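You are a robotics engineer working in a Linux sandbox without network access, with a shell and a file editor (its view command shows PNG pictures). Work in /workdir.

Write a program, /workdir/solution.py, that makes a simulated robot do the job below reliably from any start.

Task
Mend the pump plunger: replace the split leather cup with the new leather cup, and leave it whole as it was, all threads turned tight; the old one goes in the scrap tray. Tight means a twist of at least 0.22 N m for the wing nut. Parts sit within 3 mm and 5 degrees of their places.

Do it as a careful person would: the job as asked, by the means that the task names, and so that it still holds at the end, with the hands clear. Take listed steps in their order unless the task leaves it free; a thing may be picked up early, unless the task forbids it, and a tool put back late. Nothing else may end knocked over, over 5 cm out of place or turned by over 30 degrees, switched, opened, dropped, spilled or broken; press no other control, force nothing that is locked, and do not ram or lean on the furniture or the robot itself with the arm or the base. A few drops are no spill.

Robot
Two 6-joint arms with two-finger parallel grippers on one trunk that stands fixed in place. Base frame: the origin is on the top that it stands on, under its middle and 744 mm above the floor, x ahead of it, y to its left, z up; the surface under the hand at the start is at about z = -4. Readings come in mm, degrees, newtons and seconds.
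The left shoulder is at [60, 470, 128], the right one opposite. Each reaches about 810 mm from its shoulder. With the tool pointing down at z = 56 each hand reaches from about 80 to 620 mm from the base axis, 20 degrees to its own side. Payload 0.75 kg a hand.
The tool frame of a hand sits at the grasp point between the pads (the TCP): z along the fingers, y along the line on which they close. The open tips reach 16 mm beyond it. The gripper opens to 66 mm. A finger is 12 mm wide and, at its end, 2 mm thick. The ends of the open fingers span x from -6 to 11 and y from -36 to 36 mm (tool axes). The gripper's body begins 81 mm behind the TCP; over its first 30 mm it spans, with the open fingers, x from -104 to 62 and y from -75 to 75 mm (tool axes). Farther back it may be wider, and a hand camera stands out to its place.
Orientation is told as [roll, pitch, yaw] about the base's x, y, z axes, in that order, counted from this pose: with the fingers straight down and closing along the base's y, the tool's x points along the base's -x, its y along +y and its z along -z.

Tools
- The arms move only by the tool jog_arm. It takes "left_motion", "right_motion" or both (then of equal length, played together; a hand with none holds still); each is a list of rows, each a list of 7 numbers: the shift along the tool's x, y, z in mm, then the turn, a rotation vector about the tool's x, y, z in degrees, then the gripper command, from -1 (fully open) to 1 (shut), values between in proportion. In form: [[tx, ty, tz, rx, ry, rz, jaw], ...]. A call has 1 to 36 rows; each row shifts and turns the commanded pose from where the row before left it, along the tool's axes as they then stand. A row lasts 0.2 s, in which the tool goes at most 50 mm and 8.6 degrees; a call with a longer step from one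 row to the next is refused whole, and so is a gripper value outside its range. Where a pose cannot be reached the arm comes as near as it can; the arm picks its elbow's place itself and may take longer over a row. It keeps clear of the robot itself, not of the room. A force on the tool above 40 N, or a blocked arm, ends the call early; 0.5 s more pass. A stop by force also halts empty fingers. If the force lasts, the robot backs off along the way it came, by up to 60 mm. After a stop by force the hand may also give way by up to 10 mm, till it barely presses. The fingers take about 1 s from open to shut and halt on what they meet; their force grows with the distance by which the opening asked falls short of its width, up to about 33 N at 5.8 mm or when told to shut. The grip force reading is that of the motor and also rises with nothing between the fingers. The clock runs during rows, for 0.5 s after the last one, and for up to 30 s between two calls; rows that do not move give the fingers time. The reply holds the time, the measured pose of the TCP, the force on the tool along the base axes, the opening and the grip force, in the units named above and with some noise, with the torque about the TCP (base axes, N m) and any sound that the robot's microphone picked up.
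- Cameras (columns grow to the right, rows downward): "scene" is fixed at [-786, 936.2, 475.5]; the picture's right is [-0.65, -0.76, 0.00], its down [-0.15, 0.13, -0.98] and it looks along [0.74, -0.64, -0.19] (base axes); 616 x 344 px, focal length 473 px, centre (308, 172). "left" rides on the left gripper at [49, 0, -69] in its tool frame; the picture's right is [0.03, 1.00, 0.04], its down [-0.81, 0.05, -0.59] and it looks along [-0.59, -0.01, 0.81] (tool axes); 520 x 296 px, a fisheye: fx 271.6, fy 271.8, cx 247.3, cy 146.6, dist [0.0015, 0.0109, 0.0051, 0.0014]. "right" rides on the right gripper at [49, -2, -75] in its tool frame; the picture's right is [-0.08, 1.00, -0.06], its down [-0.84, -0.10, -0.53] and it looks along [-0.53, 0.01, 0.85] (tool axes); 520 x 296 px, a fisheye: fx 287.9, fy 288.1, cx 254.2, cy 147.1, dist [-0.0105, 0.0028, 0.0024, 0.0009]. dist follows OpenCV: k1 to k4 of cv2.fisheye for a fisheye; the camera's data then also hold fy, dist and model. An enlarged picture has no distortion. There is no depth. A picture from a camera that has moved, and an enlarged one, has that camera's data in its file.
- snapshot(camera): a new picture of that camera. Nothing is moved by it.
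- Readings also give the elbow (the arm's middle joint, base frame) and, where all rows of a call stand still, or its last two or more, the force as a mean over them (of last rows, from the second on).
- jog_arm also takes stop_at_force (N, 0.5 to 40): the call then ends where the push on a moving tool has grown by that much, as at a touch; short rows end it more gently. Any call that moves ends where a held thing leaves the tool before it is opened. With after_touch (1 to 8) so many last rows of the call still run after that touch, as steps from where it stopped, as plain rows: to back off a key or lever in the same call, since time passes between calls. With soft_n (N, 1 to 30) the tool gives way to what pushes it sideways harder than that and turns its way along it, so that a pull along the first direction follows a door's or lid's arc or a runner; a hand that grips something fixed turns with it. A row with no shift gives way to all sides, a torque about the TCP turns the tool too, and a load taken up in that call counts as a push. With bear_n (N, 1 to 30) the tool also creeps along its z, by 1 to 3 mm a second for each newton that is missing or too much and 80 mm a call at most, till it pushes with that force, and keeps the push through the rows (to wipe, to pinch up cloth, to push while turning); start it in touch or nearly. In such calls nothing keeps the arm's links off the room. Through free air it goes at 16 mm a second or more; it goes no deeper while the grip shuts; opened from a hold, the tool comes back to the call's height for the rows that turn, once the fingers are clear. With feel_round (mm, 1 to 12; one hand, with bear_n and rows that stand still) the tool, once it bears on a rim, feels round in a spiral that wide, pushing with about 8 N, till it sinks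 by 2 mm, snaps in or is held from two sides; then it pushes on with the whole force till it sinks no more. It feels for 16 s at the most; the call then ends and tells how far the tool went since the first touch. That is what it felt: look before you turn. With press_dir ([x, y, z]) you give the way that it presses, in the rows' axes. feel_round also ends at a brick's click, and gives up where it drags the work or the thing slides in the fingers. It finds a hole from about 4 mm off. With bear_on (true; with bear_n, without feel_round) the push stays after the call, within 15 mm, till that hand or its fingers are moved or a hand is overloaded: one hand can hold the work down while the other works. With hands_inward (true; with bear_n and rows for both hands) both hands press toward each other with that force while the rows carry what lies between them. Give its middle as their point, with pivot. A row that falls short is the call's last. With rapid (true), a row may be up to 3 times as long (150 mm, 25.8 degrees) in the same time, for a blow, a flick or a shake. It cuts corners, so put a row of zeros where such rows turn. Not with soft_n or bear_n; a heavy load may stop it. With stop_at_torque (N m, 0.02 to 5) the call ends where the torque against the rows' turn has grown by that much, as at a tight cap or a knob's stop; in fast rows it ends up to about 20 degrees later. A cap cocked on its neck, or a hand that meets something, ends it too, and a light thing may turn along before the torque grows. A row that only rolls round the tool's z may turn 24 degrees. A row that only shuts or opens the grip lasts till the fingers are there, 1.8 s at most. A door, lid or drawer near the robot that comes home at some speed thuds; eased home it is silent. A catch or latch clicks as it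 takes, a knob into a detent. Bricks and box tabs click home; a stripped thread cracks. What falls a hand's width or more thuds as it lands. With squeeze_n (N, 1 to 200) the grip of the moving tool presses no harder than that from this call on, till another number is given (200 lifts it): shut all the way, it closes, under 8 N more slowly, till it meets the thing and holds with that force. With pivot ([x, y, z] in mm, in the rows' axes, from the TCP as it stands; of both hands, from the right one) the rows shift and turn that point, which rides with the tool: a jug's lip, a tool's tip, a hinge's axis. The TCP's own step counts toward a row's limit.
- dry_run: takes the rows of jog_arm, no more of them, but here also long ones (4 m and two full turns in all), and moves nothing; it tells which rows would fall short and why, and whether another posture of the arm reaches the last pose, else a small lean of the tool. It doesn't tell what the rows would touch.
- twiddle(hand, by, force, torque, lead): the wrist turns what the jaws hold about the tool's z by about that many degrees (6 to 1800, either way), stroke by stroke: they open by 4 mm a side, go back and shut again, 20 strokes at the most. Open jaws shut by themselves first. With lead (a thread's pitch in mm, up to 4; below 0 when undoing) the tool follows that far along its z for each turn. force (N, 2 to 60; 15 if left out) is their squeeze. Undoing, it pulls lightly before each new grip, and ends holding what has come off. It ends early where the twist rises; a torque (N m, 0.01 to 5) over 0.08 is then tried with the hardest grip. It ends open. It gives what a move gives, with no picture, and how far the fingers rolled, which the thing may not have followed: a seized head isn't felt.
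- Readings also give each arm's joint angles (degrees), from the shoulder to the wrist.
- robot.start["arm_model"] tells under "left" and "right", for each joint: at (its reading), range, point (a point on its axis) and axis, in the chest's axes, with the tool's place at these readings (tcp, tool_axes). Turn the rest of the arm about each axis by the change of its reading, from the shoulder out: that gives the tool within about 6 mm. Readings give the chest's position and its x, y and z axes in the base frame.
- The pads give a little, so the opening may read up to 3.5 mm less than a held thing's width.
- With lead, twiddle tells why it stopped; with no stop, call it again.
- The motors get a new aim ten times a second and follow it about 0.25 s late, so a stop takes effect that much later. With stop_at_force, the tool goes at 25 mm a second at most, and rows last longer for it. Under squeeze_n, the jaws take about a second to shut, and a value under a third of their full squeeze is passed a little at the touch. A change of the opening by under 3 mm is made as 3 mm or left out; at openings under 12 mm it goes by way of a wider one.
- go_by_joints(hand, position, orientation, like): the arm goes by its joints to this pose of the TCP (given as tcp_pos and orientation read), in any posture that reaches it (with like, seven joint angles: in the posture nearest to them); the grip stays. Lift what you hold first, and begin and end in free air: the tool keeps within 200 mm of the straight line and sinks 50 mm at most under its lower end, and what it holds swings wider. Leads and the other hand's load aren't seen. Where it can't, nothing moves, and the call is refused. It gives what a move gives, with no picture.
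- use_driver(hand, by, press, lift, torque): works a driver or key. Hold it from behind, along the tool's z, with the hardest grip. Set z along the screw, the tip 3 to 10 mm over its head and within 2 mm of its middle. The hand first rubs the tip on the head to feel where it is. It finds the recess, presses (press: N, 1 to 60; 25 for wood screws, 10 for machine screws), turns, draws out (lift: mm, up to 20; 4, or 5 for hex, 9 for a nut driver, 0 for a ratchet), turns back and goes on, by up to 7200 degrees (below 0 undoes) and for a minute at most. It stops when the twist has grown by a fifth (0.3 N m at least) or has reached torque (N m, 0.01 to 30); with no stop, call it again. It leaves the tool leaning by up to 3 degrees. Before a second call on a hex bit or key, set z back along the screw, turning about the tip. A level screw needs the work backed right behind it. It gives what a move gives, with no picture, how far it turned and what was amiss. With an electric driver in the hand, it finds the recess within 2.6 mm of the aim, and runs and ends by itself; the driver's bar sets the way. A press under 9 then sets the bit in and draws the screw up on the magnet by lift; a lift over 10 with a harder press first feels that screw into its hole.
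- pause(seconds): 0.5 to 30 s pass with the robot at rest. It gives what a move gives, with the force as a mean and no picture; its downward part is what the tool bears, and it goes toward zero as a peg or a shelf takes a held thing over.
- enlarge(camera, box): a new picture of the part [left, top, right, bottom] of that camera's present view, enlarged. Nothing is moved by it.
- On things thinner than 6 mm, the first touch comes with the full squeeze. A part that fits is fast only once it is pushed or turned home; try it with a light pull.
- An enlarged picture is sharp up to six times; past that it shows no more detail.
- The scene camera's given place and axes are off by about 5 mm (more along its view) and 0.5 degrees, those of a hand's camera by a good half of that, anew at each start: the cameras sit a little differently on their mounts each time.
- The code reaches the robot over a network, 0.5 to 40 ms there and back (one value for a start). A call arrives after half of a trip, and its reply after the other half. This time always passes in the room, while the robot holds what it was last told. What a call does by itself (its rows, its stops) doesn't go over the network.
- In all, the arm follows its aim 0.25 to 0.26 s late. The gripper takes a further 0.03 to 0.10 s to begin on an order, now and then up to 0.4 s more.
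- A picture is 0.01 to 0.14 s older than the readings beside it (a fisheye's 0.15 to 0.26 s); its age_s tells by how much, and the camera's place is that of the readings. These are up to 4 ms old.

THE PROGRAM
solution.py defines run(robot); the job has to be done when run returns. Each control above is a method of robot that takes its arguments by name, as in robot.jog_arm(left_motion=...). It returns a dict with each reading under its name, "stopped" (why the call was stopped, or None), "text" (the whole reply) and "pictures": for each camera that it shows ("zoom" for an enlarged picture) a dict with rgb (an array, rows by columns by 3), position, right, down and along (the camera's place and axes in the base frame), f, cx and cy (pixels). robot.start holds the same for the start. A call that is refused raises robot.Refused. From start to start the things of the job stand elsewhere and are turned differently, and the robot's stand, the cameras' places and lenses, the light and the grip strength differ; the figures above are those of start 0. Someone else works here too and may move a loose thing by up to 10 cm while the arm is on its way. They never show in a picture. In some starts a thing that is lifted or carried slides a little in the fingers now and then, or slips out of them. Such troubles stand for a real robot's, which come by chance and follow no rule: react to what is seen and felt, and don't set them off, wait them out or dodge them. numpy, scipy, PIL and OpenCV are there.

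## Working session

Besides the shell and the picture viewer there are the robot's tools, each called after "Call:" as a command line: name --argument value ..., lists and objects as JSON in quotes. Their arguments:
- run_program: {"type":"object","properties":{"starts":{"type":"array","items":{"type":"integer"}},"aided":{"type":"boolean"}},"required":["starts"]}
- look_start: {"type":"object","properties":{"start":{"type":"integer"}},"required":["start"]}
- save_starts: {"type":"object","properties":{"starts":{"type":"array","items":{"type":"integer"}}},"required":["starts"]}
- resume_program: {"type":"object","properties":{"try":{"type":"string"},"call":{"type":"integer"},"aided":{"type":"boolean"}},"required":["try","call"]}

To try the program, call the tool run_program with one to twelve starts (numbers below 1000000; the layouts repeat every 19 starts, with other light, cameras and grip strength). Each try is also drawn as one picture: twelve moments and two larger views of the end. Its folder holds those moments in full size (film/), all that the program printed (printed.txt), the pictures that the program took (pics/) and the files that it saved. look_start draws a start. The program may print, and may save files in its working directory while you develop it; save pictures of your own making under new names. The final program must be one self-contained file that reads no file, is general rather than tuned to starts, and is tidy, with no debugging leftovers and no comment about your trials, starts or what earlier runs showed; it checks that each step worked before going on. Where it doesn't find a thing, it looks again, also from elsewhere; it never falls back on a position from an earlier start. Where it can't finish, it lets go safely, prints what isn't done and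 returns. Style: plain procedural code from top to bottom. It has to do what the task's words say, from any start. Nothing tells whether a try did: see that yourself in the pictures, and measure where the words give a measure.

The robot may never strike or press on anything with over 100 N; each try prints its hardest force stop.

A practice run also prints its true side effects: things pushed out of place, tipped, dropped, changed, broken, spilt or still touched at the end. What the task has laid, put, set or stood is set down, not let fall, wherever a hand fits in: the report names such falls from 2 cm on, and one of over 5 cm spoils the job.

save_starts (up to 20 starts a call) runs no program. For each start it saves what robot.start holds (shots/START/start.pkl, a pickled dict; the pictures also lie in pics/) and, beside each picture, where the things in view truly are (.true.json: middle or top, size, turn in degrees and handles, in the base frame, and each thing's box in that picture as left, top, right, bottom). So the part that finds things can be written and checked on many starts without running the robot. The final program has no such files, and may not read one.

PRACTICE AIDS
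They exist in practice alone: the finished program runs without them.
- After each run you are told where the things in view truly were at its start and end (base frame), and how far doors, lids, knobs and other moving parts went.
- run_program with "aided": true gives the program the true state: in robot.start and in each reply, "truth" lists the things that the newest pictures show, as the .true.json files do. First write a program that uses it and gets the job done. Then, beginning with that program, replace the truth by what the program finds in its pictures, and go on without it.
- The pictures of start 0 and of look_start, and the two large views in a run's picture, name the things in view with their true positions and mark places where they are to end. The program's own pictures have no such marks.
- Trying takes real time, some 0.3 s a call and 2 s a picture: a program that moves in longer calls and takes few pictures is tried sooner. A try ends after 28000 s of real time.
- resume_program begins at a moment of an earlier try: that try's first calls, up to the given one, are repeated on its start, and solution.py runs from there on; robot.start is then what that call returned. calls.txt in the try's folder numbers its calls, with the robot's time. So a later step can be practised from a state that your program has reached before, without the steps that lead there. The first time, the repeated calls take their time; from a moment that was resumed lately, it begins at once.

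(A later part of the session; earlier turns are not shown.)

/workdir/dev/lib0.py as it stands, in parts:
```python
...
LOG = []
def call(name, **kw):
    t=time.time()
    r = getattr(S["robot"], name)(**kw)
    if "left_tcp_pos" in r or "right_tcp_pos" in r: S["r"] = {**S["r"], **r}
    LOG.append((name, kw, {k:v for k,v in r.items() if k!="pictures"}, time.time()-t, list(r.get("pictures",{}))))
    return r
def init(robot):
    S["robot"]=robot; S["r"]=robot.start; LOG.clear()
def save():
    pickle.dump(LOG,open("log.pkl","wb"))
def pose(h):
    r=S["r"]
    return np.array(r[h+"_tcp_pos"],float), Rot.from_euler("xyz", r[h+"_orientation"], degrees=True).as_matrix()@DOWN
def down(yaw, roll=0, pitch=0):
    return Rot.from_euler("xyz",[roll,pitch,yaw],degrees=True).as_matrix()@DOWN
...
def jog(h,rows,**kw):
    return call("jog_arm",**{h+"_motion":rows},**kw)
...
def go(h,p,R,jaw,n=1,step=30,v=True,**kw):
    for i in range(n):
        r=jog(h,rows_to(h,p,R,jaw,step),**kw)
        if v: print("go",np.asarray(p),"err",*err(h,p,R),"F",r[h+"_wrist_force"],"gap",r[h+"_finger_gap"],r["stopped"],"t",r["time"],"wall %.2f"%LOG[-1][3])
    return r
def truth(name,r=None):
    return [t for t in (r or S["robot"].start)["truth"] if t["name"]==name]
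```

View /workdir/pics/m4.png

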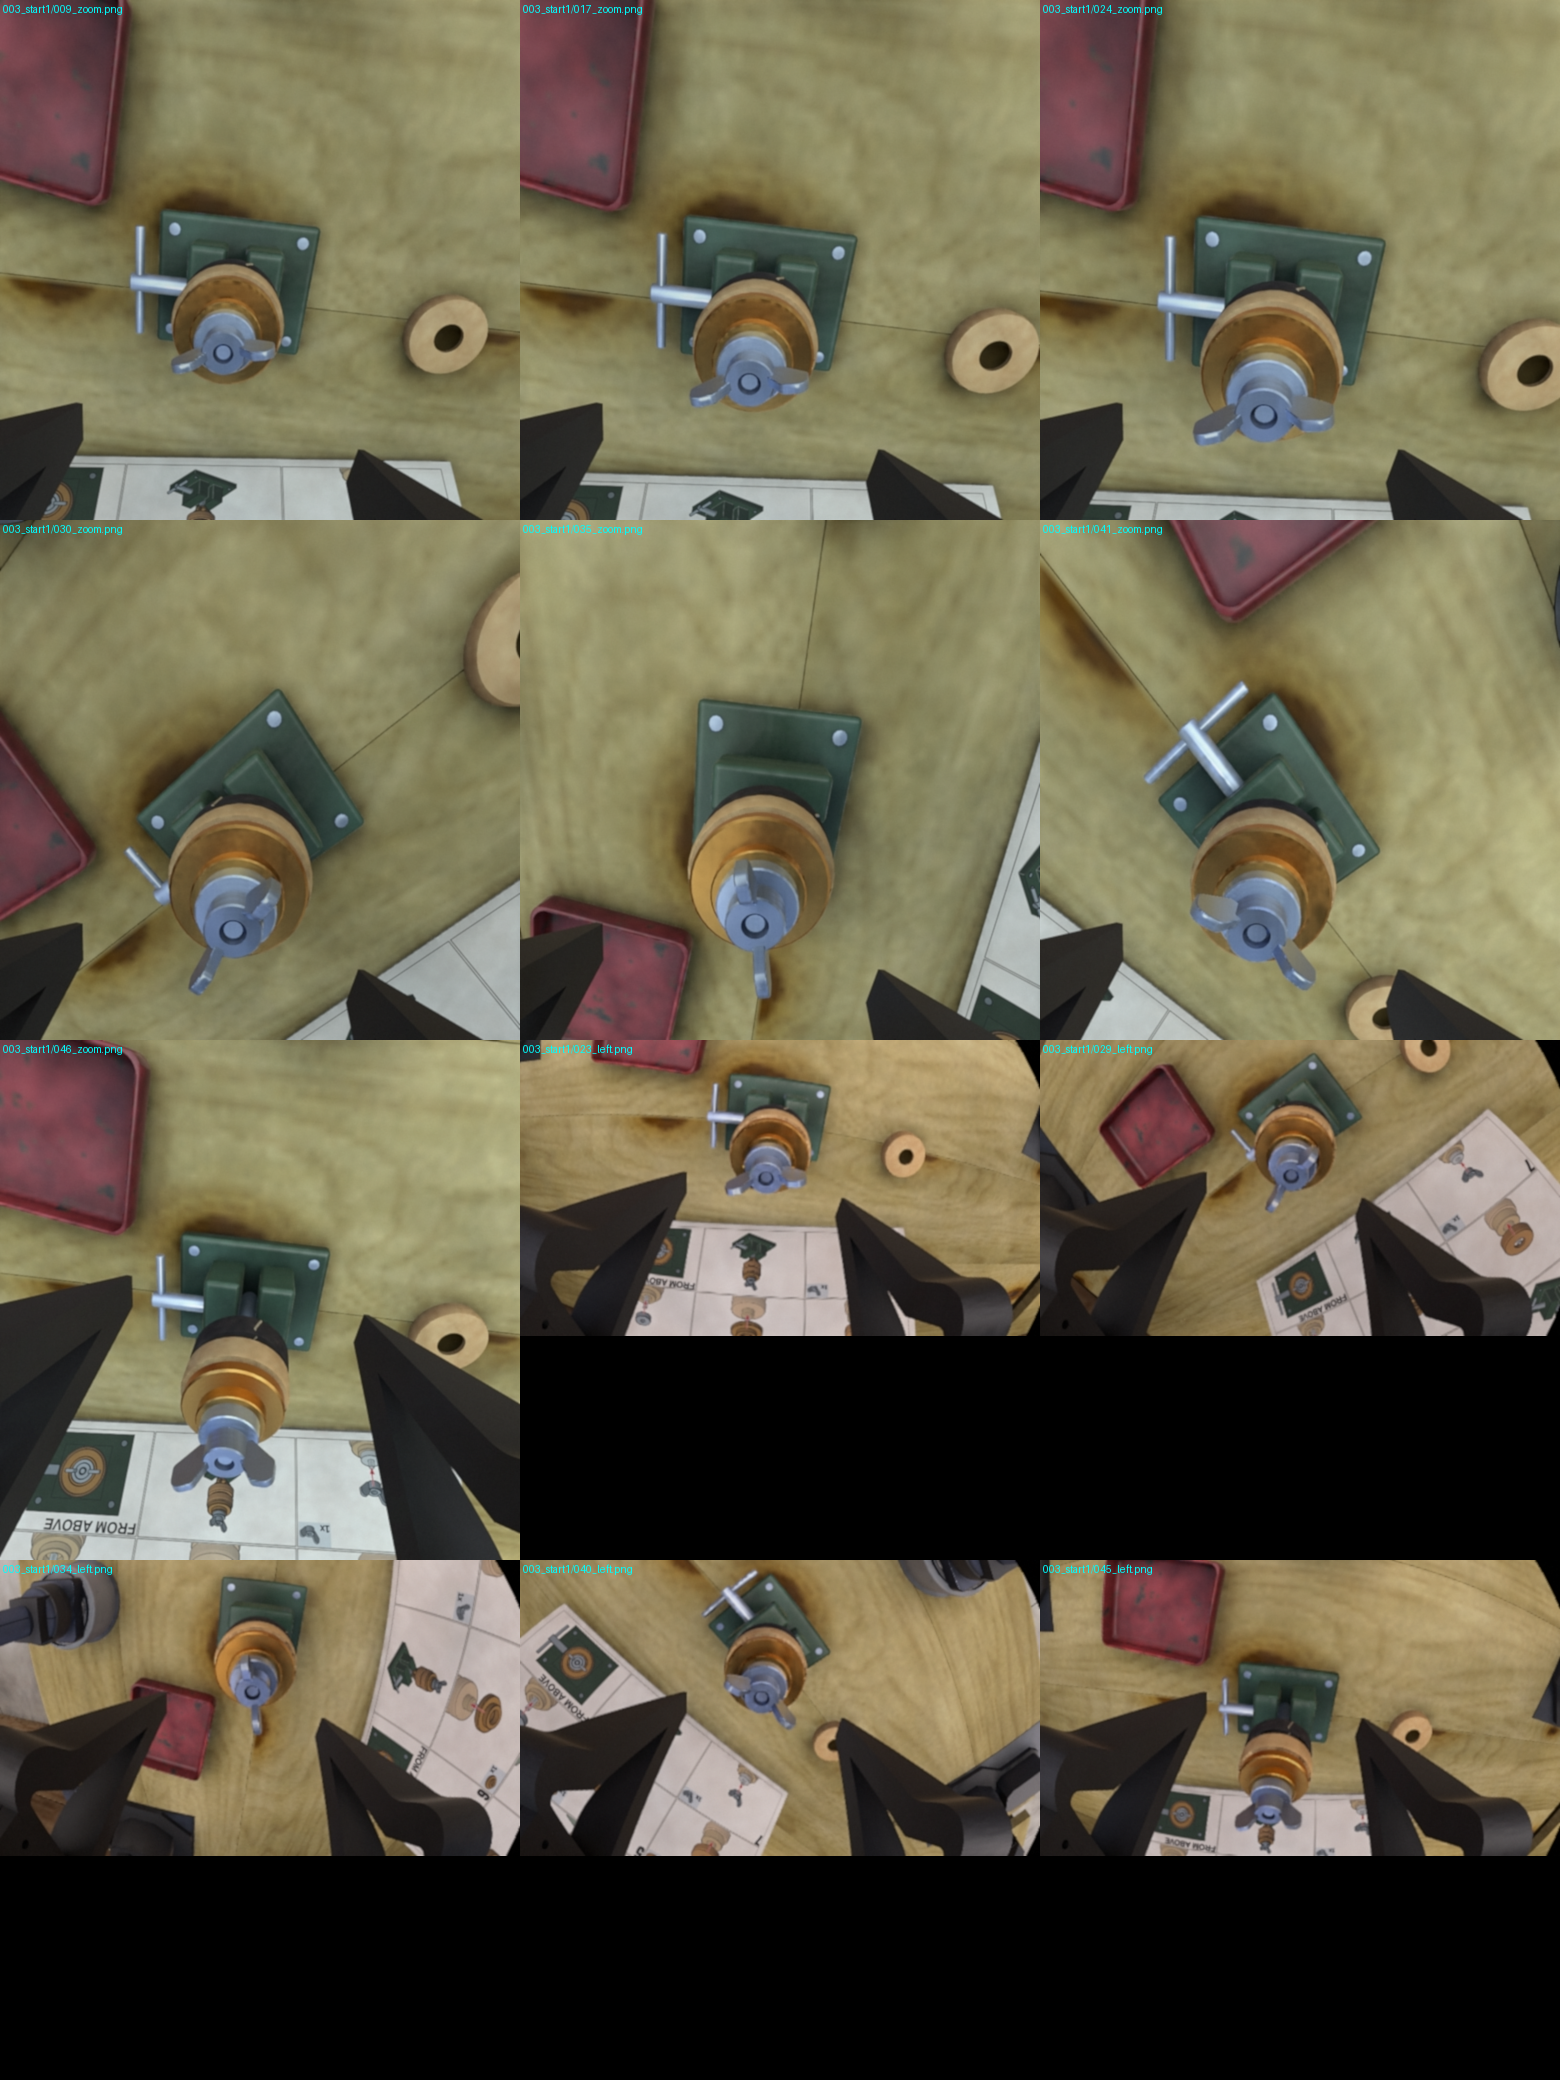

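```bash
cd /workdir; cd runs/003_start1/pics; for f in 023_left 024_zoom 045_left 046_zoom; do cat $f.json; echo; done; cd /workdir; python3 - <<'EOF'
import json,numpy as np,glob,pickle
np.set_printoptions(precision=1,suppress=True)
for f in sorted(glob.glob('runs/003_start1/pics/*zoom.json')):
    c=json.load(open(f))
    out=[]
    for p in ([222,-11,158],[229,146,15]):
        d=np.array(p)-c['position']; z=d@c['along']
        out.append(np.array([c['cx']+c['f']*(d@c['right'])/z,c['cy']+c['f']*(d@c['down'])/z]))
    print(f[-13:],*out)
L=pickle.load(open('runs/003_start1/log.pkl','rb'))
print(L[1][2]['text'])
print(L[1][2].keys())
EOF
python3 -c "
from PIL import Image
a=Image.open('/workdir/runs/003_start1/pics/024_zoom.png').resize((1040,1040),Image.BICUBIC); a.save('/workdir/pics/m5.png')"
```

```text
{"position": [166.6, -13.1, 276.6], "right": [-0.1514, 0.9868, -0.0566], "down": [0.8451, 0.1589, 0.5105], "along": [0.5128, 0.0296, -0.858], "f": 256.6, "cx": 245.8, "cy": 156.9, "fy": 256.8, "dist": [0.0, 0.0073, 0.0029, 0.0021], "model": "fisheye", "age_s": 0.24}
{"position": [166.6, -13.1, 276.7], "right": [-0.1514, 0.9868, -0.0566], "down": [0.8451, 0.1589, 0.5105], "along": [0.5128, 0.0295, -0.858], "f": 441.9, "cx": 223.3, "cy": 447.5, "age_s": 0.25}
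{"position": [95.7, -12.8, 253.3], "right": [-0.1404, 0.9887, -0.0525], "down": [0.8474, 0.1475, 0.5101], "along": [0.5121, 0.0272, -0.8585], "f": 256.6, "cx": 245.8, "cy": 156.9, "fy": 256.8, "dist": [0.0, 0.0073, 0.0029, 0.0021], "model": "fisheye", "age_s": 0.236}
{"position": [95.7, -12.8, 253.3], "right": [-0.1404, 0.9887, -0.0525], "down": [0.8474, 0.1475, 0.5101], "along": [0.5121, 0.0272, -0.8585], "f": 371.5, "cx": 250.5, "cy": 272.9, "age_s": 0.236}
009_zoom.json [221.2 344.3] [447.9 327. ]
017_zoom.json [226.4 371.5] [475.5 340.9]
024_zoom.json [224.7 401.9] [498.  353.5]
030_zoom.json [224.5 402.7] [527.2  99.4]
035_zoom.json [223.6 410.9] [ 318.8 -106.5]
041_zoom.json [223.5 408.5] [356.8 489.9]
046_zoom.json [222.7 421.7] [452.6 292.8]
time: 3.6
left_tcp_pos: [230.3, 5.2, 277.6]
left_orientation: [0.0, -0.1, 0.2]
left_wrist_force: [-1.2, 4.2, -0.1]
left_torque: [-0.21, -0.16, 0.01]
left_finger_gap: 65.9
left_grip_force: 0.1
left_joint angles: [69.9, 42.7, 0.0, 13.0, 0.0, 124.4, 70.1]
left_elbow: [145.0, 237.9, 308.0]
left hand out of reach, approached as far as the arm can: row 5 (row 5: joint 5 at its end (1 is at the shoulder); short by 18.0 mm and 0.0 degrees)
right_tcp_pos: [252.0, -349.3, 300.2]
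right_orientation: [0.0, 0.4, -0.2]
right_wrist_force: [6.9, 4.6, 5.8]
right_torque: [0.03, -0.21, -0.06]
right_finger_gap: 65.9
right_grip_force: 0.1
right_joint angles: [31.9, -23.1, 0.0, 99.1, 0.3, 104.3, 32.2]
right_elbow: [5.9, -503.1, 427.1]
left joints allow a turn about the tool's z of: [240.0, -100.0]
chest position: [0.0, 0.0, 128.0]
chest axes: [[1.0, 0.0, 0.0], [0.0, 1.0, 0.0], [0.0, 0.0, 1.0]]
dict_keys(['stopped', 'text', 'time', 'left_tcp_pos', 'left_orientation', 'left_wrist_force', 'left_torque', 'left_finger_gap', 'left_grip_force', 'left_joint angles', 'left_elbow', 'left hand out of reach, approached as far as the arm can', 'right_tcp_pos', 'right_orientation', 'right_wrist_force', 'right_torque', 'right_finger_gap', 'right_grip_force', 'right_joint angles', 'right_elbow', "left joints allow a turn about the tool's z of", 'chest position', 'chest axes', 'truth'])
```

View /workdir/pics/m5.png

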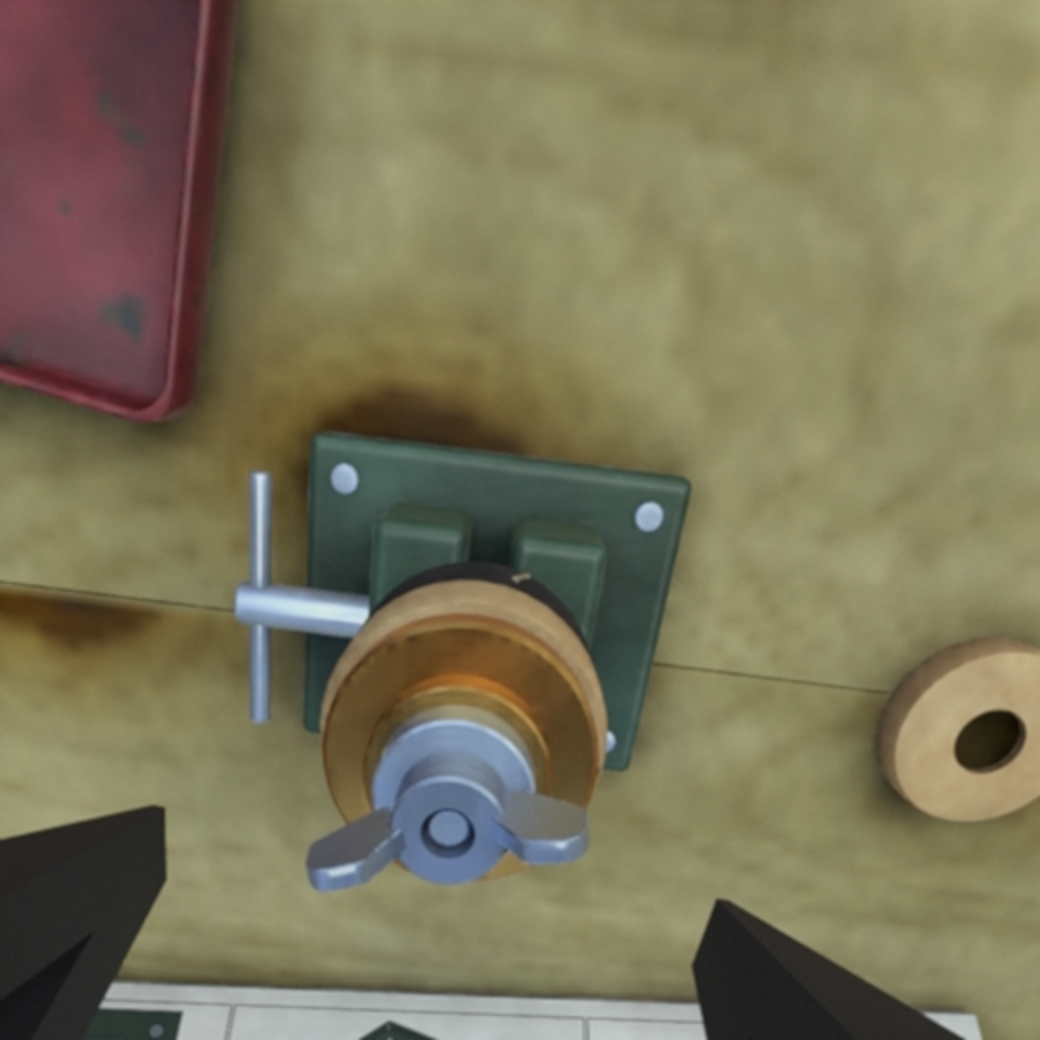

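```bash
cd /workdir; cat >> dev/lib0.py <<'EOF'
CMD={}
def cgo(h,p,R,jaw,step=30,wait=0,**kw):
    if h not in CMD: CMD[h]=pose(h)
    p0,R0=CMD[h]
    rv=Rot.from_matrix(R0.T@R).as_rotvec(degrees=True)
    d=np.asarray(p,float)-p0
    n=int(min(36,max(1,np.ceil(np.linalg.norm(d)/step),np.ceil(np.linalg.norm(rv)/8))))
    rows=[[*map(float,(R0@Rot.from_rotvec(rv*i/n,degrees=True).as_matrix()).T@d/n),*map(float,rv/n),jaw] for i in range(n)]
    rows+=[[0,0,0,0,0,0,jaw]]*wait
    CMD[h]=(np.asarray(p,float),R)
    r=jog(h,rows,**kw)
    LOG[-1][2]["cmd"]=CMD[h]
    return r
EOF
cat dev/lib0.py - > solution.py <<'EOF'
def run(robot):
    init(robot); CMD.clear()
    h="left"
    c=np.array(truth("wing nut")[0]["centre"])
    r=go("right",[250,-350,300],down(0),-1)
    rng=np.random.default_rng(0)
    cgo(h,c+[0,60,70],down(0),-1)
    for i in range(24):
        p=c+[rng.uniform(-50,30),rng.uniform(0,70),rng.uniform(45,65)]
        R=down(rng.uniform(-150,30),*rng.uniform(-4,4,2))
        cgo(h,p,R,-1); call("pause",seconds=1.0)
        call("enlarge",camera=h,box=[110,0,410,160])
    cgo(h,c+[-30,150,60],down(0),-1)
    for i in range(20):
        p=c*[1,1,0]+[rng.uniform(-100,20),rng.uniform(150,280),rng.uniform(50,160)]
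        R=down(rng.uniform(-150,30),*rng.uniform(-4,4,2))
        cgo(h,p,R,-1); call("pause",seconds=1.0)
        call("enlarge",camera=h,box=[110,0,410,160])
    cgo(h,c+[-30,150,60],down(0),-1)
    p=c+[0,0,45]
    for i in range(24):
        cgo(h,p+rng.uniform(-6,6,3),down(-30+rng.uniform(-2,2),*rng.uniform(-1.5,1.5,2)),-1,step=3); call("pause",seconds=1.0)
        call("enlarge",camera=h,box=[110,0,410,160])
    for i in range(5): call("pause",seconds=5.0)
    call("enlarge",camera=h,box=[110,0,410,160])
    for j in (-1,-0.5,0,0.5,1):
        jog(h,[[0,0,0,0,0,0,j]]*3)
        call("enlarge",camera=h,box=[150,60,350,200])
    save()
EOF
```

```text
(no output)
```

Call:
run_program --starts '[1,10,9]' --aided true

```text
start 1: the program ran to its end; ended at 275 s after 224 calls; force stops 0; side effects: none; picture: runs/004_start1/film.png
truly, at the start (base frame, mm): leather cup middle [229.0, 146.0, 7.0], turned -176.0 degrees; leather cup middle [222.0, -11.0, 114.0], turned -86.0 degrees; brass follower middle [222.0, -11.0, 129.0], turned -86.0 degrees; steel collar middle [222.0, -11.0, 141.0], turned -86.0 degrees; wing nut middle [222.0, -11.0, 158.0], turned -70.0 degrees; split leather cup middle [222.0, -11.0, 92.0], turned -86.0 degrees; scrap top [128.0, -164.0, 3.0], turned -95.0 degrees; plunger leaflet middle [463.0, 5.0, 132.0], turned -80.0 degrees; scrap tray middle [128.0, -164.0, 11.0], turned -95.0 degrees
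truly, at the end (base frame, mm): leather cup middle [229.0, 146.0, 7.0], turned -176.0 degrees; leather cup middle [222.0, -11.0, 114.0], turned -86.0 degrees; brass follower middle [222.0, -11.0, 129.0], turned -86.0 degrees; steel collar middle [222.0, -11.0, 141.0], turned -86.0 degrees; wing nut middle [222.0, -11.0, 158.0], turned -70.0 degrees; split leather cup middle [222.0, -11.0, 92.0], turned -86.0 degrees; scrap top [128.0, -164.0, 3.0], turned -95.0 degrees; scrap tray middle [128.0, -164.0, 11.0], turned -95.0 degrees; plunger leaflet middle [463.0, 5.0, 132.0], turned -80.0 degrees
go [ 250 -350  300] err [-1.4 -1.7  0. ] [-0.  -0.4  0.1] F [6.8, 4.6, 5.6] gap 65.9 None t 2.1 wall 1.14

start 10: the program ran to its end; ended at 275 s after 224 calls; force stops 0; side effects: none; picture: runs/004_start10/film.png
truly, at the start (base frame, mm): leather cup middle [270.0, 193.0, 0.0], turned 141.0 degrees; leather cup middle [180.0, 42.0, 103.0], turned -83.0 degrees; brass follower middle [180.0, 42.0, 118.0], turned -83.0 degrees; steel collar middle [180.0, 42.0, 130.0], turned -83.0 degrees; wing nut middle [180.0, 42.0, 146.0], turned 46.0 degrees; split leather cup middle [180.0, 42.0, 83.0], turned -83.0 degrees; scrap top [96.0, -214.0, -4.0], turned -118.0 degrees; plunger leaflet middle [443.0, 103.0, 122.0], turned -86.0 degrees; scrap tray middle [96.0, -214.0, 5.0], turned -118.0 degrees
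truly, at the end (base frame, mm): leather cup middle [270.0, 193.0, 0.0], turned 141.0 degrees; brass spacer middle [180.0, 42.0, 99.0], turned -83.0 degrees; leather cup middle [180.0, 42.0, 103.0], turned -83.0 degrees; brass follower middle [180.0, 42.0, 118.0], turned -83.0 degrees; steel collar middle [180.0, 42.0, 130.0], turned -83.0 degrees; wing nut middle [180.0, 42.0, 146.0], turned 46.0 degrees; split leather cup middle [180.0, 42.0, 83.0], turned -83.0 degrees; scrap top [96.0, -214.0, -4.0], turned -118.0 degrees; plunger leaflet middle [443.0, 103.0, 122.0], turned -86.0 degrees; scrap tray middle [96.0, -214.0, 5.0], turned -118.0 degrees
go [ 250 -350  300] err [-3.7 -1.2  1.8] [-0.6 -0.3  0.3] F [6.3, 4.4, 5.0] gap 65.9 None t 2.3 wall 1.15

start 9: the program ran to its end; ended at 277 s after 224 calls; force stops 0; side effects: none; picture: runs/004_start9/film.png
truly, at the start (base frame, mm): leather cup middle [218.0, 74.0, 86.0], turned -89.0 degrees; leather cup middle [244.0, 192.0, -2.0], turned 93.0 degrees; brass follower middle [218.0, 74.0, 124.0], turned -89.0 degrees; steel collar middle [218.0, 74.0, 137.0], turned -89.0 degrees; wing nut middle [218.0, 74.0, 153.0], turned -11.0 degrees; split leather cup middle [218.0, 74.0, 108.0], turned -89.0 degrees; scrap top [158.0, -166.0, -6.0], turned -54.0 degrees; plunger leaflet middle [509.0, 213.0, 129.0], turned -98.0 degrees; scrap tray middle [158.0, -166.0, 2.0], turned -54.0 degrees
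truly, at the end (base frame, mm): leather cup middle [218.0, 74.0, 86.0], turned -89.0 degrees; brass spacer middle [218.0, 74.0, 103.0], turned -89.0 degrees; leather cup middle [244.0, 192.0, -2.0], turned 93.0 degrees; brass follower middle [218.0, 74.0, 124.0], turned -89.0 degrees; steel collar middle [218.0, 74.0, 137.0], turned -89.0 degrees; wing nut middle [218.0, 74.0, 153.0], turned -11.0 degrees; split leather cup middle [218.0, 74.0, 108.0], turned -89.0 degrees; scrap top [158.0, -166.0, -6.0], turned -54.0 degrees; scrap tray middle [158.0, -166.0, 2.0], turned -54.0 degrees; plunger leaflet middle [509.0, 213.0, 129.0], turned -98.0 degrees
go [ 250 -350  300] err [-1.1 -2.   0.4] [-0.3 -0.3 -0.1] F [8.0, 6.9, 7.2] gap 66.0 None t 2.5 wall 1.24
```

```bash
cd /workdir; cat > dev/kin.py <<'EOF'
import numpy as np, pickle
from scipy.spatial.transform import Rotation as Rot
DOWN=np.diag([-1.,1,-1])
IDX=[0,1,3,4,5,6]
class Arm:
    def __init__(s,start,h):
        m=start['arm_model'][h]
        s.at=np.radians(m['at'])[IDX]; s.pt=np.array(m['point'])[IDX]+[0,0,128]; s.ax=np.array(m['axis'])[IDX]
        s.ax/=np.linalg.norm(s.ax,axis=1)[:,None]
        s.tcp=np.array(m['tcp'])+[0,0,128]; s.R=Rot.from_matrix(np.array(m['tool_axes']).T).as_matrix()
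    def fk(s,q,full=False):
        R=np.eye(3);t=np.zeros(3);P=[];A=[]
        for i in range(6):
            P.append(R@s.pt[i]+t);A.append(R@s.ax[i])
            Q=Rot.from_rotvec(s.ax[i]*(q[i]-s.at[i])).as_matrix()
            t=t+R@(s.pt[i]-Q@s.pt[i]);R=R@Q
        p=R@s.tcp+t
        P=np.array(P);A=np.array(A)
        J=np.vstack([np.cross(A,p-P).T,A.T])
        if full: return p,R@s.R,J,P,A
        return p,R@s.R,J
    def ik(s,p,R,q):
        q=np.array(q,float)
        for i in range(30):
            p1,R1,J=s.fk(q)
            e=np.r_[p-p1,Rot.from_matrix(R@R1.T).as_rotvec()]
            if np.abs(e).max()<1e-6:break
            q+=np.clip(np.linalg.solve(J,e),-.2,.2)
        return q
def rpose(r,h): return np.array(r[h+'_tcp_pos']),Rot.from_euler('xyz',r[h+'_orientation'],degrees=True).as_matrix()@DOWN
EOF
cat > dev/a1.py <<'EOF'
from kin import *
np.set_printoptions(precision=2,suppress=True,linewidth=220)
for s in (1,10,9):
    st=pickle.load(open(f'shots/{s}/start.pkl','rb')); A=Arm(st,'left')
    L=pickle.load(open(f'runs/004_start{s}/log.pkl','rb'))
    print(s,'wall',sum(l[3] for l in L), sum(l[3] for l in L if l[0]=='enlarge'))
    E=[];T=[];qp=None
    for i,l in enumerate(L):
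        r=l[2]
        if 'cmd' in r:
            if any('reach' in k for k in r): print('unreach',i)
            r2=L[i+1][2]
            qr=np.radians(r2['left_joint angles'])[IDX]
            q=A.ik(*rpose(r2,'left'),qr); q0=A.ik(*rpose(r,'left'),qr); qc=A.ik(*r['cmd'],qr)
            J=A.fk(q)[2]; tau=J[:3].T@r2['left_wrist_force']/1000+J[3:].T@r2['left_torque']
            if qp is not None and s==10 and (len(E)<12 or len(E)>56): print(np.degrees(q-qp),'lag',np.degrees(qc-q),'late',np.degrees(q-q0),'tau',tau,r['cmd'][0]-rpose(r2,'left')[0])
            E.append(np.degrees(qc-q));T.append(tau);qp=q
    E=np.array(E);T=np.array(T)
    for j in range(6):
        k=np.polyfit(T[:,j],E[:,j],1); print(j,k,np.std(E[:,j]-np.polyval(k,T[:,j])).round(3),np.percentile(E[:,j],[5,25,75,95]),np.percentile(T[:,j],[5,25,75,95]))
    for l in L[-17:-11]: print(l[0],l[2].get('left_tcp_pos'),l[2].get('left_orientation'),l[2].get('left_wrist_force'))
EOF
PYTHONPATH=dev python3 dev/a1.py
```

```text
1 wall 184.05996775627136 52.4616756439209
0 [ 0.29 -0.18] 1.12 [-0.56 -0.34 -0.06  0.08] [-0.43 -0.25  0.26  0.47]
1 [-0.19 -0.55] 4.045 [-1.97 -1.24  0.59  1.01] [-1.88 -0.5   1.6   2.64]
2 [0.3  0.09] 7.36 [-0.6  -0.24  0.52  1.03] [-5.37 -3.09  3.88  5.42]
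3 [-0.53  0.2 ] 0.633 [-0.19  0.04  0.34  0.45] [-0.21 -0.07  0.1   0.21]
4 [-0.15  0.2 ] 4.194 [-0.7  -0.45  0.07  0.4 ] [-4.41 -2.07  2.47  4.04]
5 [50.38  2.72] 17.164 [-0.3  -0.11  0.33  0.7 ] [-0.05 -0.03  0.02  0.05]
enlarge None None None
pause [215.8, -17.4, 201.6] [-0.5, 1.0, -28.4] [4.4, -11.5, 6.2]
pause [215.8, -17.4, 201.6] [-0.5, 1.0, -28.4] [4.7, -10.6, 6.7]
pause [215.8, -17.4, 201.6] [-0.5, 1.0, -28.4] [3.1, -11.1, 6.1]
pause [215.8, -17.4, 201.6] [-0.5, 1.0, -28.4] [2.9, -11.1, 5.9]
pause [215.8, -17.4, 201.6] [-0.5, 1.0, -28.4] [4.2, -9.9, 5.6]
10 wall 184.40068554878235 49.59903335571289
[-0.03  0.02 -0.    0.01 -0.04 -0.33] lag [-0.1   0.75 -0.32  0.22 -0.43 -0.3 ] late [-0.03  0.02 -0.    0.01 -0.04 -0.33] tau [-0.39  0.8   3.75  0.07  2.4   0.03] [ 0.86 -3.41 -3.88]
[ -0.74  -1.28   2.17   0.02   4.15 164.16] lag [-0.28 -1.5   0.49  0.37  0.02 -0.06] late [-0.02  0.01 -0.01  0.01  0.01  0.08] tau [ 0.24  0.05 -3.7   0.03 -3.05 -0.02] [-0.37  3.86  7.87]
[  -1.62    5.67  -10.86    1.45   -0.61 -137.92] lag [-0.14  0.32 -0.01  0.41 -0.03 -0.5 ] late [-0.01  0.09 -0.15  0.    0.06 -0.11] tau [-0.25  1.69  4.49  0.05  2.47  0.03] [-0.21 -0.65 -2.51]
[ 4.15 -5.04 11.78  0.6  -3.53 -5.05] lag [ 0.33 -1.24  0.22  0.31 -0.36  0.06] late [ 0.11 -0.07  0.21 -0.01 -0.01 -0.09] tau [ 0.01 -0.09 -3.9  -0.1  -2.56  0.02] [-3.52  0.09  7.67]
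[ -4.26   1.19  -7.07   3.25   5.79 149.18] lag [-0.27  0.35 -0.26  0.35  0.14  0.08] late [-0.  -0.   0.   0.  -0.   0.1] tau [ 0.13  0.21  1.22 -0.02  1.08 -0.02] [ 1.03 -0.64 -1.16]
[  0.3   -0.07   4.28  -2.57  -5.57 -45.81] lag [-0.03 -0.62  0.2   0.14  0.03 -0.18] late [-0.   -0.    0.02  0.   -0.02 -0.1 ] tau [-0.13 -0.92 -3.14 -0.07 -1.63  0.04] [-0.72  1.42  3.5 ]
[  0.48  -7.33   7.59   0.89  -0.21 -64.98] lag [-0.23 -1.4   0.3   0.29 -0.1  -0.44] late [-0.   -0.02  0.01  0.    0.01 -0.1 ] tau [ 0.28 -0.04 -3.33  0.07 -2.16  0.05] [-0.23  2.76  7.78]
[-0.35  5.31 -6.98  1.56 -0.27 94.97] lag [-0.26  0.67 -0.37  0.27 -0.15 -0.03] late [0. 0. 0. 0. 0. 0.] tau [ 0.34  0.42  3.01  0.06  2.17 -0.02] [ 1.74 -2.35 -2.87]
[   5.3    -8.08   11.05   -2.26   -3.98 -111.15] lag [ 0.06 -1.36  0.25  0.23 -0.18 -0.15] late [ 0.    0.01 -0.02  0.11  0.05 -0.31] tau [-0.44  0.07 -3.41 -0.36 -2.18 -0.01] [-1.58  1.89  7.64]
[ -0.26   9.21 -12.8   -1.71   3.49  99.24] lag [-0.32  0.23  0.26  0.28 -0.34  0.13] late [-0.03  0.12 -0.15  0.05  0.17  0.16] tau [-0.19  1.21  4.06 -0.05  2.22 -0.06] [ 1.49 -0.18 -3.09]
[ -3.02   2.04  -1.34   4.78   2.78 -41.87] lag [-0.35  0.37 -0.18  0.28  0.08 -0.09] late [-0.13  0.04 -0.04  0.14  0.05 -0.53] tau [ 0.17  0.76  3.66 -0.03  2.16  0.02] [ 1.76 -0.4  -1.78]
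[-0.84  0.08 -0.3   1.27 -1.06  0.01] lag [-0.47 -0.33 -0.01  0.5  -0.18 -0.4 ] late [-0.01  0.05 -0.07  0.    0.02 -0.01] tau [-0.03 -0.11 -0.03 -0.1   0.27 -0.03] [1.95 0.24 2.6 ]
[-1.09  0.11 -1.9   1.71  1.72 -3.92] lag [-0.4   0.64 -0.49  0.37  0.25 -0.1 ] late [-0.01  0.11 -0.29  0.13  0.33 -0.  ] tau [ 0.38  1.46  4.42  0.01  2.55 -0.04] [ 2.22 -1.01 -2.45]
[-0.03 -0.05  2.06 -0.01 -1.77  1.93] lag [-0.29 -0.81  0.35  0.37 -0.12  0.13] late [ 0.01 -0.04  0.12  0.   -0.08  0.  ] tau [-0.   -1.03 -3.57  0.06 -2.03  0.01] [0.47 1.88 4.47]
[ 0.33  0.07 -0.32 -0.66  0.73 -1.05] lag [-0.2  -1.02 -0.02  0.24  0.18 -0.3 ] late [-0.01  0.01 -0.01 -0.    0.   -0.11] tau [-0.05  1.42  1.12  0.03  0.    0.03] [0.2  1.75 8.04]
[ 0.47 -0.03 -0.1  -0.39  1.03  0.28] lag [-0.1  -1.36 -0.09  0.12  0.65  0.31] late [0. 0. 0. 0. 0. 0.] tau [-0.06  0.22 -2.82  0.01 -2.6  -0.07] [-0.57  3.4  10.98]
[ 0.82 -0.03 -0.02 -0.49 -1.07  4.05] lag [-0.06 -0.95 -0.16  0.17 -0.07  0.13] late [ 0.05 -0.02  0.02 -0.07 -0.08  0.05] tau [-0.63  0.43 -0.53 -0.23 -0.37 -0.02] [-0.16  0.15  8.19]
[-0.75 -0.07  1.27 -0.15 -1.65 -3.14] lag [-0.53 -1.81  0.51  0.52 -0.47 -0.55] late [-0.07  0.01 -0.01  0.    0.   -0.07] tau [ 0.03 -0.16 -3.81 -0.04 -2.71  0.04] [ 1.66  2.62 11.42]
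[ 0.22 -0.05 -3.31  0.15  3.08 -0.32] lag [-0.19  0.18 -0.21  0.3   0.14 -0.26] late [-0.02 -0.04 -0.04  0.07  0.01 -0.02] tau [-0.26  1.05  3.85 -0.15  2.3   0.04] [ 0.56 -0.31 -0.29]
[ 0.06 -0.27  3.23  0.34 -2.03  2.06] lag [-0.27 -1.77  0.59  0.64 -0.52  0.1 ] late [-0.04 -0.05  0.1   0.07  0.03  0.16] tau [-0.42 -0.37 -4.4  -0.26 -3.03  0.01] [-0.71  2.09 10.52]
[ 0.63 -0.07 -0.62 -1.84  0.09 -1.08] lag [-0.19  0.32 -0.37  0.24  0.34 -0.13] late [ 0.03 -0.04  0.02 -0.07 -0.05 -0.06] tau [-1.04  1.31  4.21 -0.33  2.4   0.04] [ 0.74 -0.28 -0.61]
[-0.98  0.03 -1.02  1.18  2.06 -0.36] lag [-0.48  0.18  0.    0.4  -0.09 -0.02] late [ 0.01 -0.01  0.01  0.   -0.    0.01] tau [0.08 1.2  3.83 0.04 2.13 0.02] [ 2.32  0.17 -1.4 ]
[ 0.2   0.02 -0.06 -0.81 -0.06  2.22] lag [-0.15 -0.48  0.32  0.18 -0.69  0.1 ] late [-0.01  0.01 -0.01  0.    0.01  0.09] tau [-0.11  1.12  1.9   0.05  1.09 -0.04] [ 0.74 -0.51  2.  ]
[-0.62  0.85 -1.68  2.67 -0.   -2.95] lag [-0.42  0.49 -0.1   0.42 -0.08  0.07] late [-0.04 -0.   -0.03  0.07 -0.03 -0.04] tau [0.38 1.02 3.99 0.08 2.58 0.05] [ 2.08 -0.66 -3.29]
[ 0.96 -0.03  0.33 -0.42 -0.36  3.45] lag [-0.23  0.16  0.35  0.5  -0.32  0.13] late [0. 0. 0. 0. 0. 0.] tau [-0.07 -1.34 -2.04  0.03 -0.67 -0.02] [ 0.04 -0.04 -3.02]
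0 [ 0.12 -0.21] 1.043 [-0.66 -0.36 -0.08  0.2 ] [-0.43 -0.2   0.14  0.3 ]
1 [-0.49 -0.29] 3.693 [-1.79 -0.94  0.54  0.85] [-1.02 -0.18  1.04  1.36]
2 [ 0.28 -0.24] 6.131 [-0.61 -0.34  0.34  0.62] [-3.85 -3.11  3.6   4.19]
3 [-0.21  0.28] 0.63 [-0.07  0.14  0.37  0.59] [-0.28 -0.1   0.08  0.26]
4 [-0.13  0.43] 3.399 [-0.53 -0.21  0.19  0.68] [-2.67 -1.76  2.1   2.46]
5 [32.77  2.28] 17.101 [-0.67 -0.25  0.12  0.55] [-0.05 -0.02  0.04  0.06]
enlarge None None None
pause [175.1, 36.1, 191.9] [-0.5, 0.5, -28.4] [0.9, -4.5, 5.6]
pause [175.1, 36.1, 191.9] [-0.5, 0.5, -28.4] [1.8, -4.6, 4.4]
pause [175.1, 36.1, 191.9] [-0.5, 0.5, -28.4] [2.2, -4.8, 4.2]
pause [175.1, 36.1, 191.8] [-0.5, 0.5, -28.4] [2.6, -4.3, 4.5]
pause [175.1, 36.1, 191.8] [-0.5, 0.5, -28.4] [2.5, -3.2, 5.3]
9 wall 183.56627130508423 50.6160671710968
0 [ 0.53 -0.22] 1.991 [-0.72 -0.45 -0.15  0.11] [-0.51 -0.25  0.17  0.5 ]
1 [-0.51 -0.18] 3.563 [-1.66 -0.85  0.66  0.88] [-1.   -0.26  1.    1.32]
2 [ 0.27 -0.27] 5.855 [-0.65 -0.38  0.34  0.61] [-4.12 -2.96  3.75  4.31]
3 [-0.63  0.27] 0.633 [-0.18  0.07  0.42  0.54] [-0.28 -0.13  0.12  0.3 ]
4 [-0.14  0.42] 3.37 [-0.57 -0.23  0.17  0.41] [-2.9  -1.66  2.06  2.5 ]
5 [32.91  2.36] 17.026 [-0.48 -0.25  0.19  0.63] [-0.06 -0.03  0.04  0.06]
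enlarge None None None
pause [212.0, 67.9, 200.0] [-0.6, 0.5, -28.6] [2.1, -3.1, 4.6]
pause [212.0, 67.9, 199.9] [-0.6, 0.5, -28.6] [1.2, -2.9, 4.5]
pause [212.0, 67.9, 199.9] [-0.6, 0.5, -28.6] [1.9, -2.7, 4.7]
pause [212.0, 67.9, 199.9] [-0.5, 0.5, -28.6] [2.2, -3.1, 5.0]
pause [212.0, 67.9, 199.9] [-0.5, 0.5, -28.6] [2.3, -2.2, 5.4]
```

```bash
cd /workdir; cat > dev/sfm.py <<'EOF'
from kin import *
import cv2,json,glob,sys
from scipy.optimize import least_squares
from scipy.sparse import lil_matrix, coo_matrix
import scipy.sparse.linalg as sla
np.set_printoptions(precision=2,suppress=True,linewidth=220)
def load(f):
    c=json.load(open(f[:-4]+'.json')); c['rgb']=cv2.imread(f)[:,:,::-1].copy()
    c['R']=Rot.from_matrix(np.array([c['right'],c['down'],c['along']]).T).as_matrix(); c['p']=np.array(c['position']); c['file']=f
    return c
def proj(c,P):
    d=(P-c['p'])@c['R']; return np.stack([c['cx']-.5+c['f']*d[...,0]/d[...,2],c['cy']-.5+c['f']*d[...,1]/d[...,2]],-1)
def run(s,folder,h='left'):
    st=pickle.load(open(f'shots/{s}/start.pkl','rb')); A=Arm(st,h)
    L=pickle.load(open(f'{folder}/log.pkl','rb'))
    C=[load(f) for f in sorted(glob.glob(f'{folder}/pics/*zoom.png'))]
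    k=0
    for i,l in enumerate(L):
        if h+'_tcp_pos' in l[2]: last=l[2]
        if l[0]=='enlarge': C[k]['r']=last;k+=1
    C=C[:69]
    T=json.load(open(f'shots/{s}/pics/000_scene.true.json'))['things']
    z0=min(t['foot_top_z'][0] for t in T if 'foot_top_z' in t)
    res=0.8
    X,Y=np.meshgrid(np.arange(-60,420,res),np.arange(-220,420,res)); G=np.stack([X,Y,X*0+z0],-1)
    sift=cv2.SIFT_create(1500,contrastThreshold=0.01,edgeThreshold=15)
    for c in C:
        uv=proj(c,G).astype('f4'); front=((G-c['p'])@c['R'])[...,2]>0
        im=cv2.remap(c['rgb'],uv[...,0],uv[...,1],cv2.INTER_LINEAR); g=np.log(im.astype('f4').mean(2)+10)
        m=cv2.erode(((im.max(2)>60)&front).astype('u1'),np.ones((15,15)))
        hp=cv2.GaussianBlur(g,(0,0),1)-cv2.GaussianBlur(g,(0,0),6)
        c['hp']=hp;c['m']=m
        kp=sift.detect(np.clip(128+hp*2000,0,255).astype('u1'),m)
        kp=list({k.pt:k for k in kp}.values())
        for k in kp:k.angle=0
        kp,c['des']=sift.compute(np.clip(128+hp*2000,0,255).astype('u1'),kp)
        c['kp']=np.array([k.pt for k in kp],'f4')
    bf=cv2.BFMatcher(); M=[]
    for i,a in enumerate(C):
        for j,b in enumerate(C[:i]):
            if (a['m']&b['m']).sum()<15000: continue
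            m=[x for x,y in bf.knnMatch(a['des'],b['des'],2) if x.distance<.8*y.distance]
            if len(m)<15:continue
            pa=a['kp'][[x.queryIdx for x in m]];pb=b['kp'][[x.trainIdx for x in m]]
            ok=np.linalg.norm(pa-pb,axis=1)<60
            if ok.sum()<15:continue
            pa,pb=pa[ok],pb[ok]
            H,inl=cv2.findHomography(pa,pb,cv2.RANSAC,1.0)
            if H is None or inl.sum()<20:continue
            inl=np.flatnonzero(inl); 
            if len(inl)>60: inl=np.random.choice(inl,60,replace=False)
            def ray(c,p):
                d=(np.c_[p*res+[-60,-220],np.full(len(p),z0)]-c['p'])@c['R']; return d/np.linalg.norm(d,axis=1)[:,None]
            M.append((i,j,ray(a,pa[inl]),ray(b,pb[inl])))
    for c in C:
        for k in('rgb','hp','m','des','kp'):c.pop(k)
    pickle.dump((C,M,z0),open(f'dev/sfm{s}.pkl','wb'))
    print(s,len(M),np.bincount([m[0] for m in M]+[m[1] for m in M]))
if __name__=='__main__':
    for s in (1,10,9): run(s,f'runs/004_start{s}')
EOF
time PYTHONPATH=dev python3 dev/sfm.py
```

```text
Traceback (most recent call last):
  File "/workdir/dev/sfm.py", line 2, in <module>
    import cv2,json,glob,sys
ModuleNotFoundError: No module named 'cv2'

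real	0m0.248s
user	0m0.381s
sys	0m0.044s
```

```bash
cd /workdir; time python3 dev/sfm.py
cat > dev/ba.py <<'EOF'
from sfm import *
def solve(s):
    C,M,z0=pickle.load(open(f'dev/sfm{s}.pkl','rb')); n=len(C)
    I=np.concatenate([[m[0]]*len(m[2]) for m in M]);Jx=np.concatenate([[m[1]]*len(m[2]) for m in M])
    a=np.vstack([m[2] for m in M]);b=np.vstack([m[3] for m in M])
    R0=np.array([c['R'] for c in C]);P0=np.array([c['p'] for c in C])
    a=np.einsum('nij,nj->ni',R0[I],a);b=np.einsum('nij,nj->ni',R0[Jx],b)
    def hit(x,I,a):
        R=Rot.from_rotvec(x[:,3:],degrees=True).as_matrix();P=P0+x[:,:3]
        d=np.einsum('nij,nj->ni',R[I],a); t=(z0-P[I,2])/d[:,2]
        return (P[I]+d*t[:,None])[:,:2]
    x=np.zeros((n,6))
    for it in range(15):
        ha,hb=hit(x,I,a),hit(x,Jx,b); r=ha-hb; e=np.linalg.norm(r,axis=1)
        sig=max(0.2,8*.5**it); w=1/np.sqrt(1+(e/sig)**2)
        rows=[];cols=[];vals=[]
        for k in range(6):
            y=x.copy();y[:,k]+=1e-4
            for idx,d in ((I,(hit(y,I,a)-ha)/1e-4),(Jx,-(hit(y,Jx,b)-hb)/1e-4)):
                for m in range(2):
                    rows.append(2*np.arange(len(I))+m);cols.append(6*idx+k);vals.append(d[:,m]*w)
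        Jm=coo_matrix((np.concatenate(vals),(np.concatenate(rows),np.concatenate(cols))),shape=(2*len(I),6*n)).tocsr()
        H=(Jm.T@Jm).toarray();g=Jm.T@(r*w[:,None]).ravel()
        Gs=np.zeros((4,n,6));Gs[0,:,0]=1;Gs[1,:,1]=1;Q=P0-P0.mean(0);Gs[2,:,0]=-Q[:,1]/100;Gs[2,:,1]=Q[:,0]/100;Gs[3,:,:3]=Q/100
        Gs=Gs.reshape(4,-1)*100
        x-=np.linalg.solve(H+1e-3*np.eye(6*n)+Gs.T@Gs,g+1e-3*x.ravel()+Gs.T@Gs@x.ravel()).reshape(n,6)
    print(s,'res',np.percentile(e,[50,90]))
    for c,xx in zip(C,x): c['pt']=c['p']+xx[:3];c['Rt']=Rot.from_rotvec(xx[3:],degrees=True).as_matrix()@c['R']; c['x']=xx
    pickle.dump(C,open(f'dev/ba{s}.pkl','wb'))
    return C
if __name__=='__main__':
  for s in (1,10,9):
    C=solve(s)
    if s==10:
      for c in C[:8]+C[24:32]+C[44:60]+C[-2:]:
        p,R=rpose(c['r'],'left'); dR=c['Rt']@c['R'].T
        print(np.array(c['r']['left_joint angles'])[IDX],'dtcp',c['pt']+dR@(p-c['p'])-p,'rot',c['x'][3:])
EOF
time python3 dev/ba.py
```

```text
1 1763 [54 63 54 53 62 58 57 62 55 57 56 57 61 57 63 65 65 62 56 54 56 53 56 55  8  5 64 25 21 23 24 26 66 32 51 10 60 68 65 11 36 20 56 65 55 57 56 57 55 57 56 55 56 57 56 55 55 54 56 56 57 56 55 56 58 58 55 56 55]
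10 1753 [63 65 53 57 63 56 59 59 57 54 54 63 62 56 63 65 64 62 59 58 55 53 55 55 14 22 67 34 21 19 27 29 66 34 33 27 31 65 68 19 39 14 56 67 54 54 54 54 54 54 54 54 54 54 54 54 53 54 54 54 54 54 53 54 54 54 53 53 52]
9 1487 [47 59 44 45 55 55 53 62 49 54 48 45 53 53 58 63 64 60 28 45 49 47 52 50 16 17 27 26 21 17 35 28 37 27 22 17 25 27 50 22 38 15 29 31 49 50 49 49 48 48 50 49 46 49 49 50 48 47 47 48 46 49 48 47 49 50 47 49 48]
1 res [0.39 0.76]
10 res [0.36 0.74]
[ 75.5  11.6  81.3  -4.2  85.8 -71.1] dtcp [ 4.59 -1.48  2.71] rot [-0.96 -2.84  0.74]
[74.8 10.3 83.5 -4.2 89.9 93. ] dtcp [ 3.56 -1.86  2.14] rot [-0.97 -3.36  0.7 ]
[ 73.1  15.9  72.7  -2.7  89.3 -45. ] dtcp [ 4.85 -0.01  2.21] rot [-0.91 -2.86  0.96]
[ 77.3  10.9  84.4  -2.1  85.7 -50. ] dtcp [ 4.7  -1.68  2.42] rot [-1.08 -2.84  0.7 ]
[73.  12.1 77.3  1.1 91.6 99.2] dtcp [ 4.04 -1.13  1.53] rot [-0.71 -3.3   1.07]
[73.3 12.1 81.6 -1.5 86.  53.4] dtcp [ 4.09 -0.48  2.04] rot [-0.96 -3.16  0.78]
[ 73.8   4.7  89.2  -0.5  85.8 -11.7] dtcp [ 4.66 -1.19  2.48] rot [-0.97 -2.97  0.77]
[73.5 10.1 82.2  1.  85.6 83.3] dtcp [ 3.82 -0.81  1.79] rot [-0.82 -3.3   0.94]
[ 64.9 -24.2 149.1   2.8  55.9  61.5] dtcp [ 3.61 -1.32  3.77] rot [-0.89 -3.15 -0.63]
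[ 82.6 -14.7 140.    2.6  54.   48.6] dtcp [ 2.38 -3.36  4.11] rot [-1.67 -2.44 -0.59]
[ 62.4 -10.2 117.    1.   73.5 -77.4] dtcp [5.17 0.12 3.07] rot [-0.35 -2.98  0.19]
[ 62.1 -31.7 137.1   0.   77.7 -32.5] dtcp [ 5.33 -0.36  3.57] rot [-0.61 -3.15  0.23]
[ 61.5 -15.7 134.7  -2.9  59.6  91.6] dtcp [ 2.76 -0.25  4.28] rot [-0.71 -3.13 -0.47]
[ 53.1 -20.5 132.7   1.1  72.3  74.9] dtcp [4.57 1.91 2.83] rot [-0.33 -3.44 -0.11]
[ 65.5  -7.3 131.1  -3.5  55.2  38.2] dtcp [ 2.81 -1.18  4.22] rot [-1.01 -2.87 -0.69]
[ 64.1 -32.1 142.3   2.6  69.2  17. ] dtcp [ 4.69 -0.26  3.88] rot [-0.8  -3.16  0.05]
[75.2 15.4 76.  -1.2 87.  43.6] dtcp [ 4.16 -0.75  2.3 ] rot [-1.02 -3.11  0.92]
[74.  17.1 74.4  0.1 89.8 44.3] dtcp [ 4.35 -0.43  1.47] rot [-0.96 -3.16  0.95]
[74.  17.3 72.6  0.3 90.4 45.2] dtcp [ 4.06 -0.72  1.63] rot [-0.85 -3.23  1.07]
[73.8 17.3 72.6  0.5 90.4 44.2] dtcp [ 4.12 -0.87  1.85] rot [-0.8  -3.24  1.07]
[74.6 17.6 72.7 -0.3 89.4 42.6] dtcp [ 4.02 -0.76  1.71] rot [-0.94 -3.17  1.01]
[74.7 17.6 73.7  0.1 89.3 45.8] dtcp [ 4.06 -0.57  1.64] rot [-0.94 -3.16  0.95]
[73.8 17.6 73.7  0.3 89.3 44.5] dtcp [ 3.94 -0.5   1.66] rot [-0.87 -3.23  0.97]
[74.2 17.4 74.5  0.2 88.7 43.5] dtcp [ 4.28 -0.39  1.62] rot [-0.93 -3.21  0.93]
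[74.6 17.4 73.9 -1.2 88.8 43.3] dtcp [ 3.97 -0.56  1.73] rot [-1.   -3.16  0.92]
[75.4 17.3 75.2 -1.8 88.6 45.2] dtcp [ 3.88 -0.97  1.92] rot [-0.99 -3.17  0.84]
[74.6 17.4 75.  -0.5 87.4 45.2] dtcp [ 4.08 -0.32  1.99] rot [-0.99 -3.16  0.89]
[73.6 17.5 73.   1.2 89.3 41.3] dtcp [ 4.08 -0.39  1.64] rot [-0.83 -3.21  1.05]
[73.5 17.5 75.   1.2 87.6 43.2] dtcp [ 4.19 -0.34  1.57] rot [-0.86 -3.21  0.95]
[73.8 17.5 74.9  0.5 88.1 42.2] dtcp [ 4.22 -0.43  1.78] rot [-0.94 -3.18  0.92]
[74.3 17.5 74.7  0.1 89.2 42.5] dtcp [ 4.47 -0.47  1.72] rot [-0.97 -3.16  0.93]
[75.1 17.5 74.7 -0.4 88.2 46.5] dtcp [ 4.08 -0.72  1.69] rot [-0.96 -3.17  0.92]
[74.8 17.9 72.8  0.7 89.3 46.4] dtcp [ 4.33 -0.58  1.65] rot [-0.94 -3.15  1.04]
[74.8 17.9 72.8  0.7 89.3 46.4] dtcp [ 4.21 -0.59  1.51] rot [-0.93 -3.18  1.04]
9 res [0.46 0.89]
real	1m13.923s
user	1m44.991s
sys	0m2.789s

real	0m6.420s
user	0m10.942s
sys	0m0.171s
```

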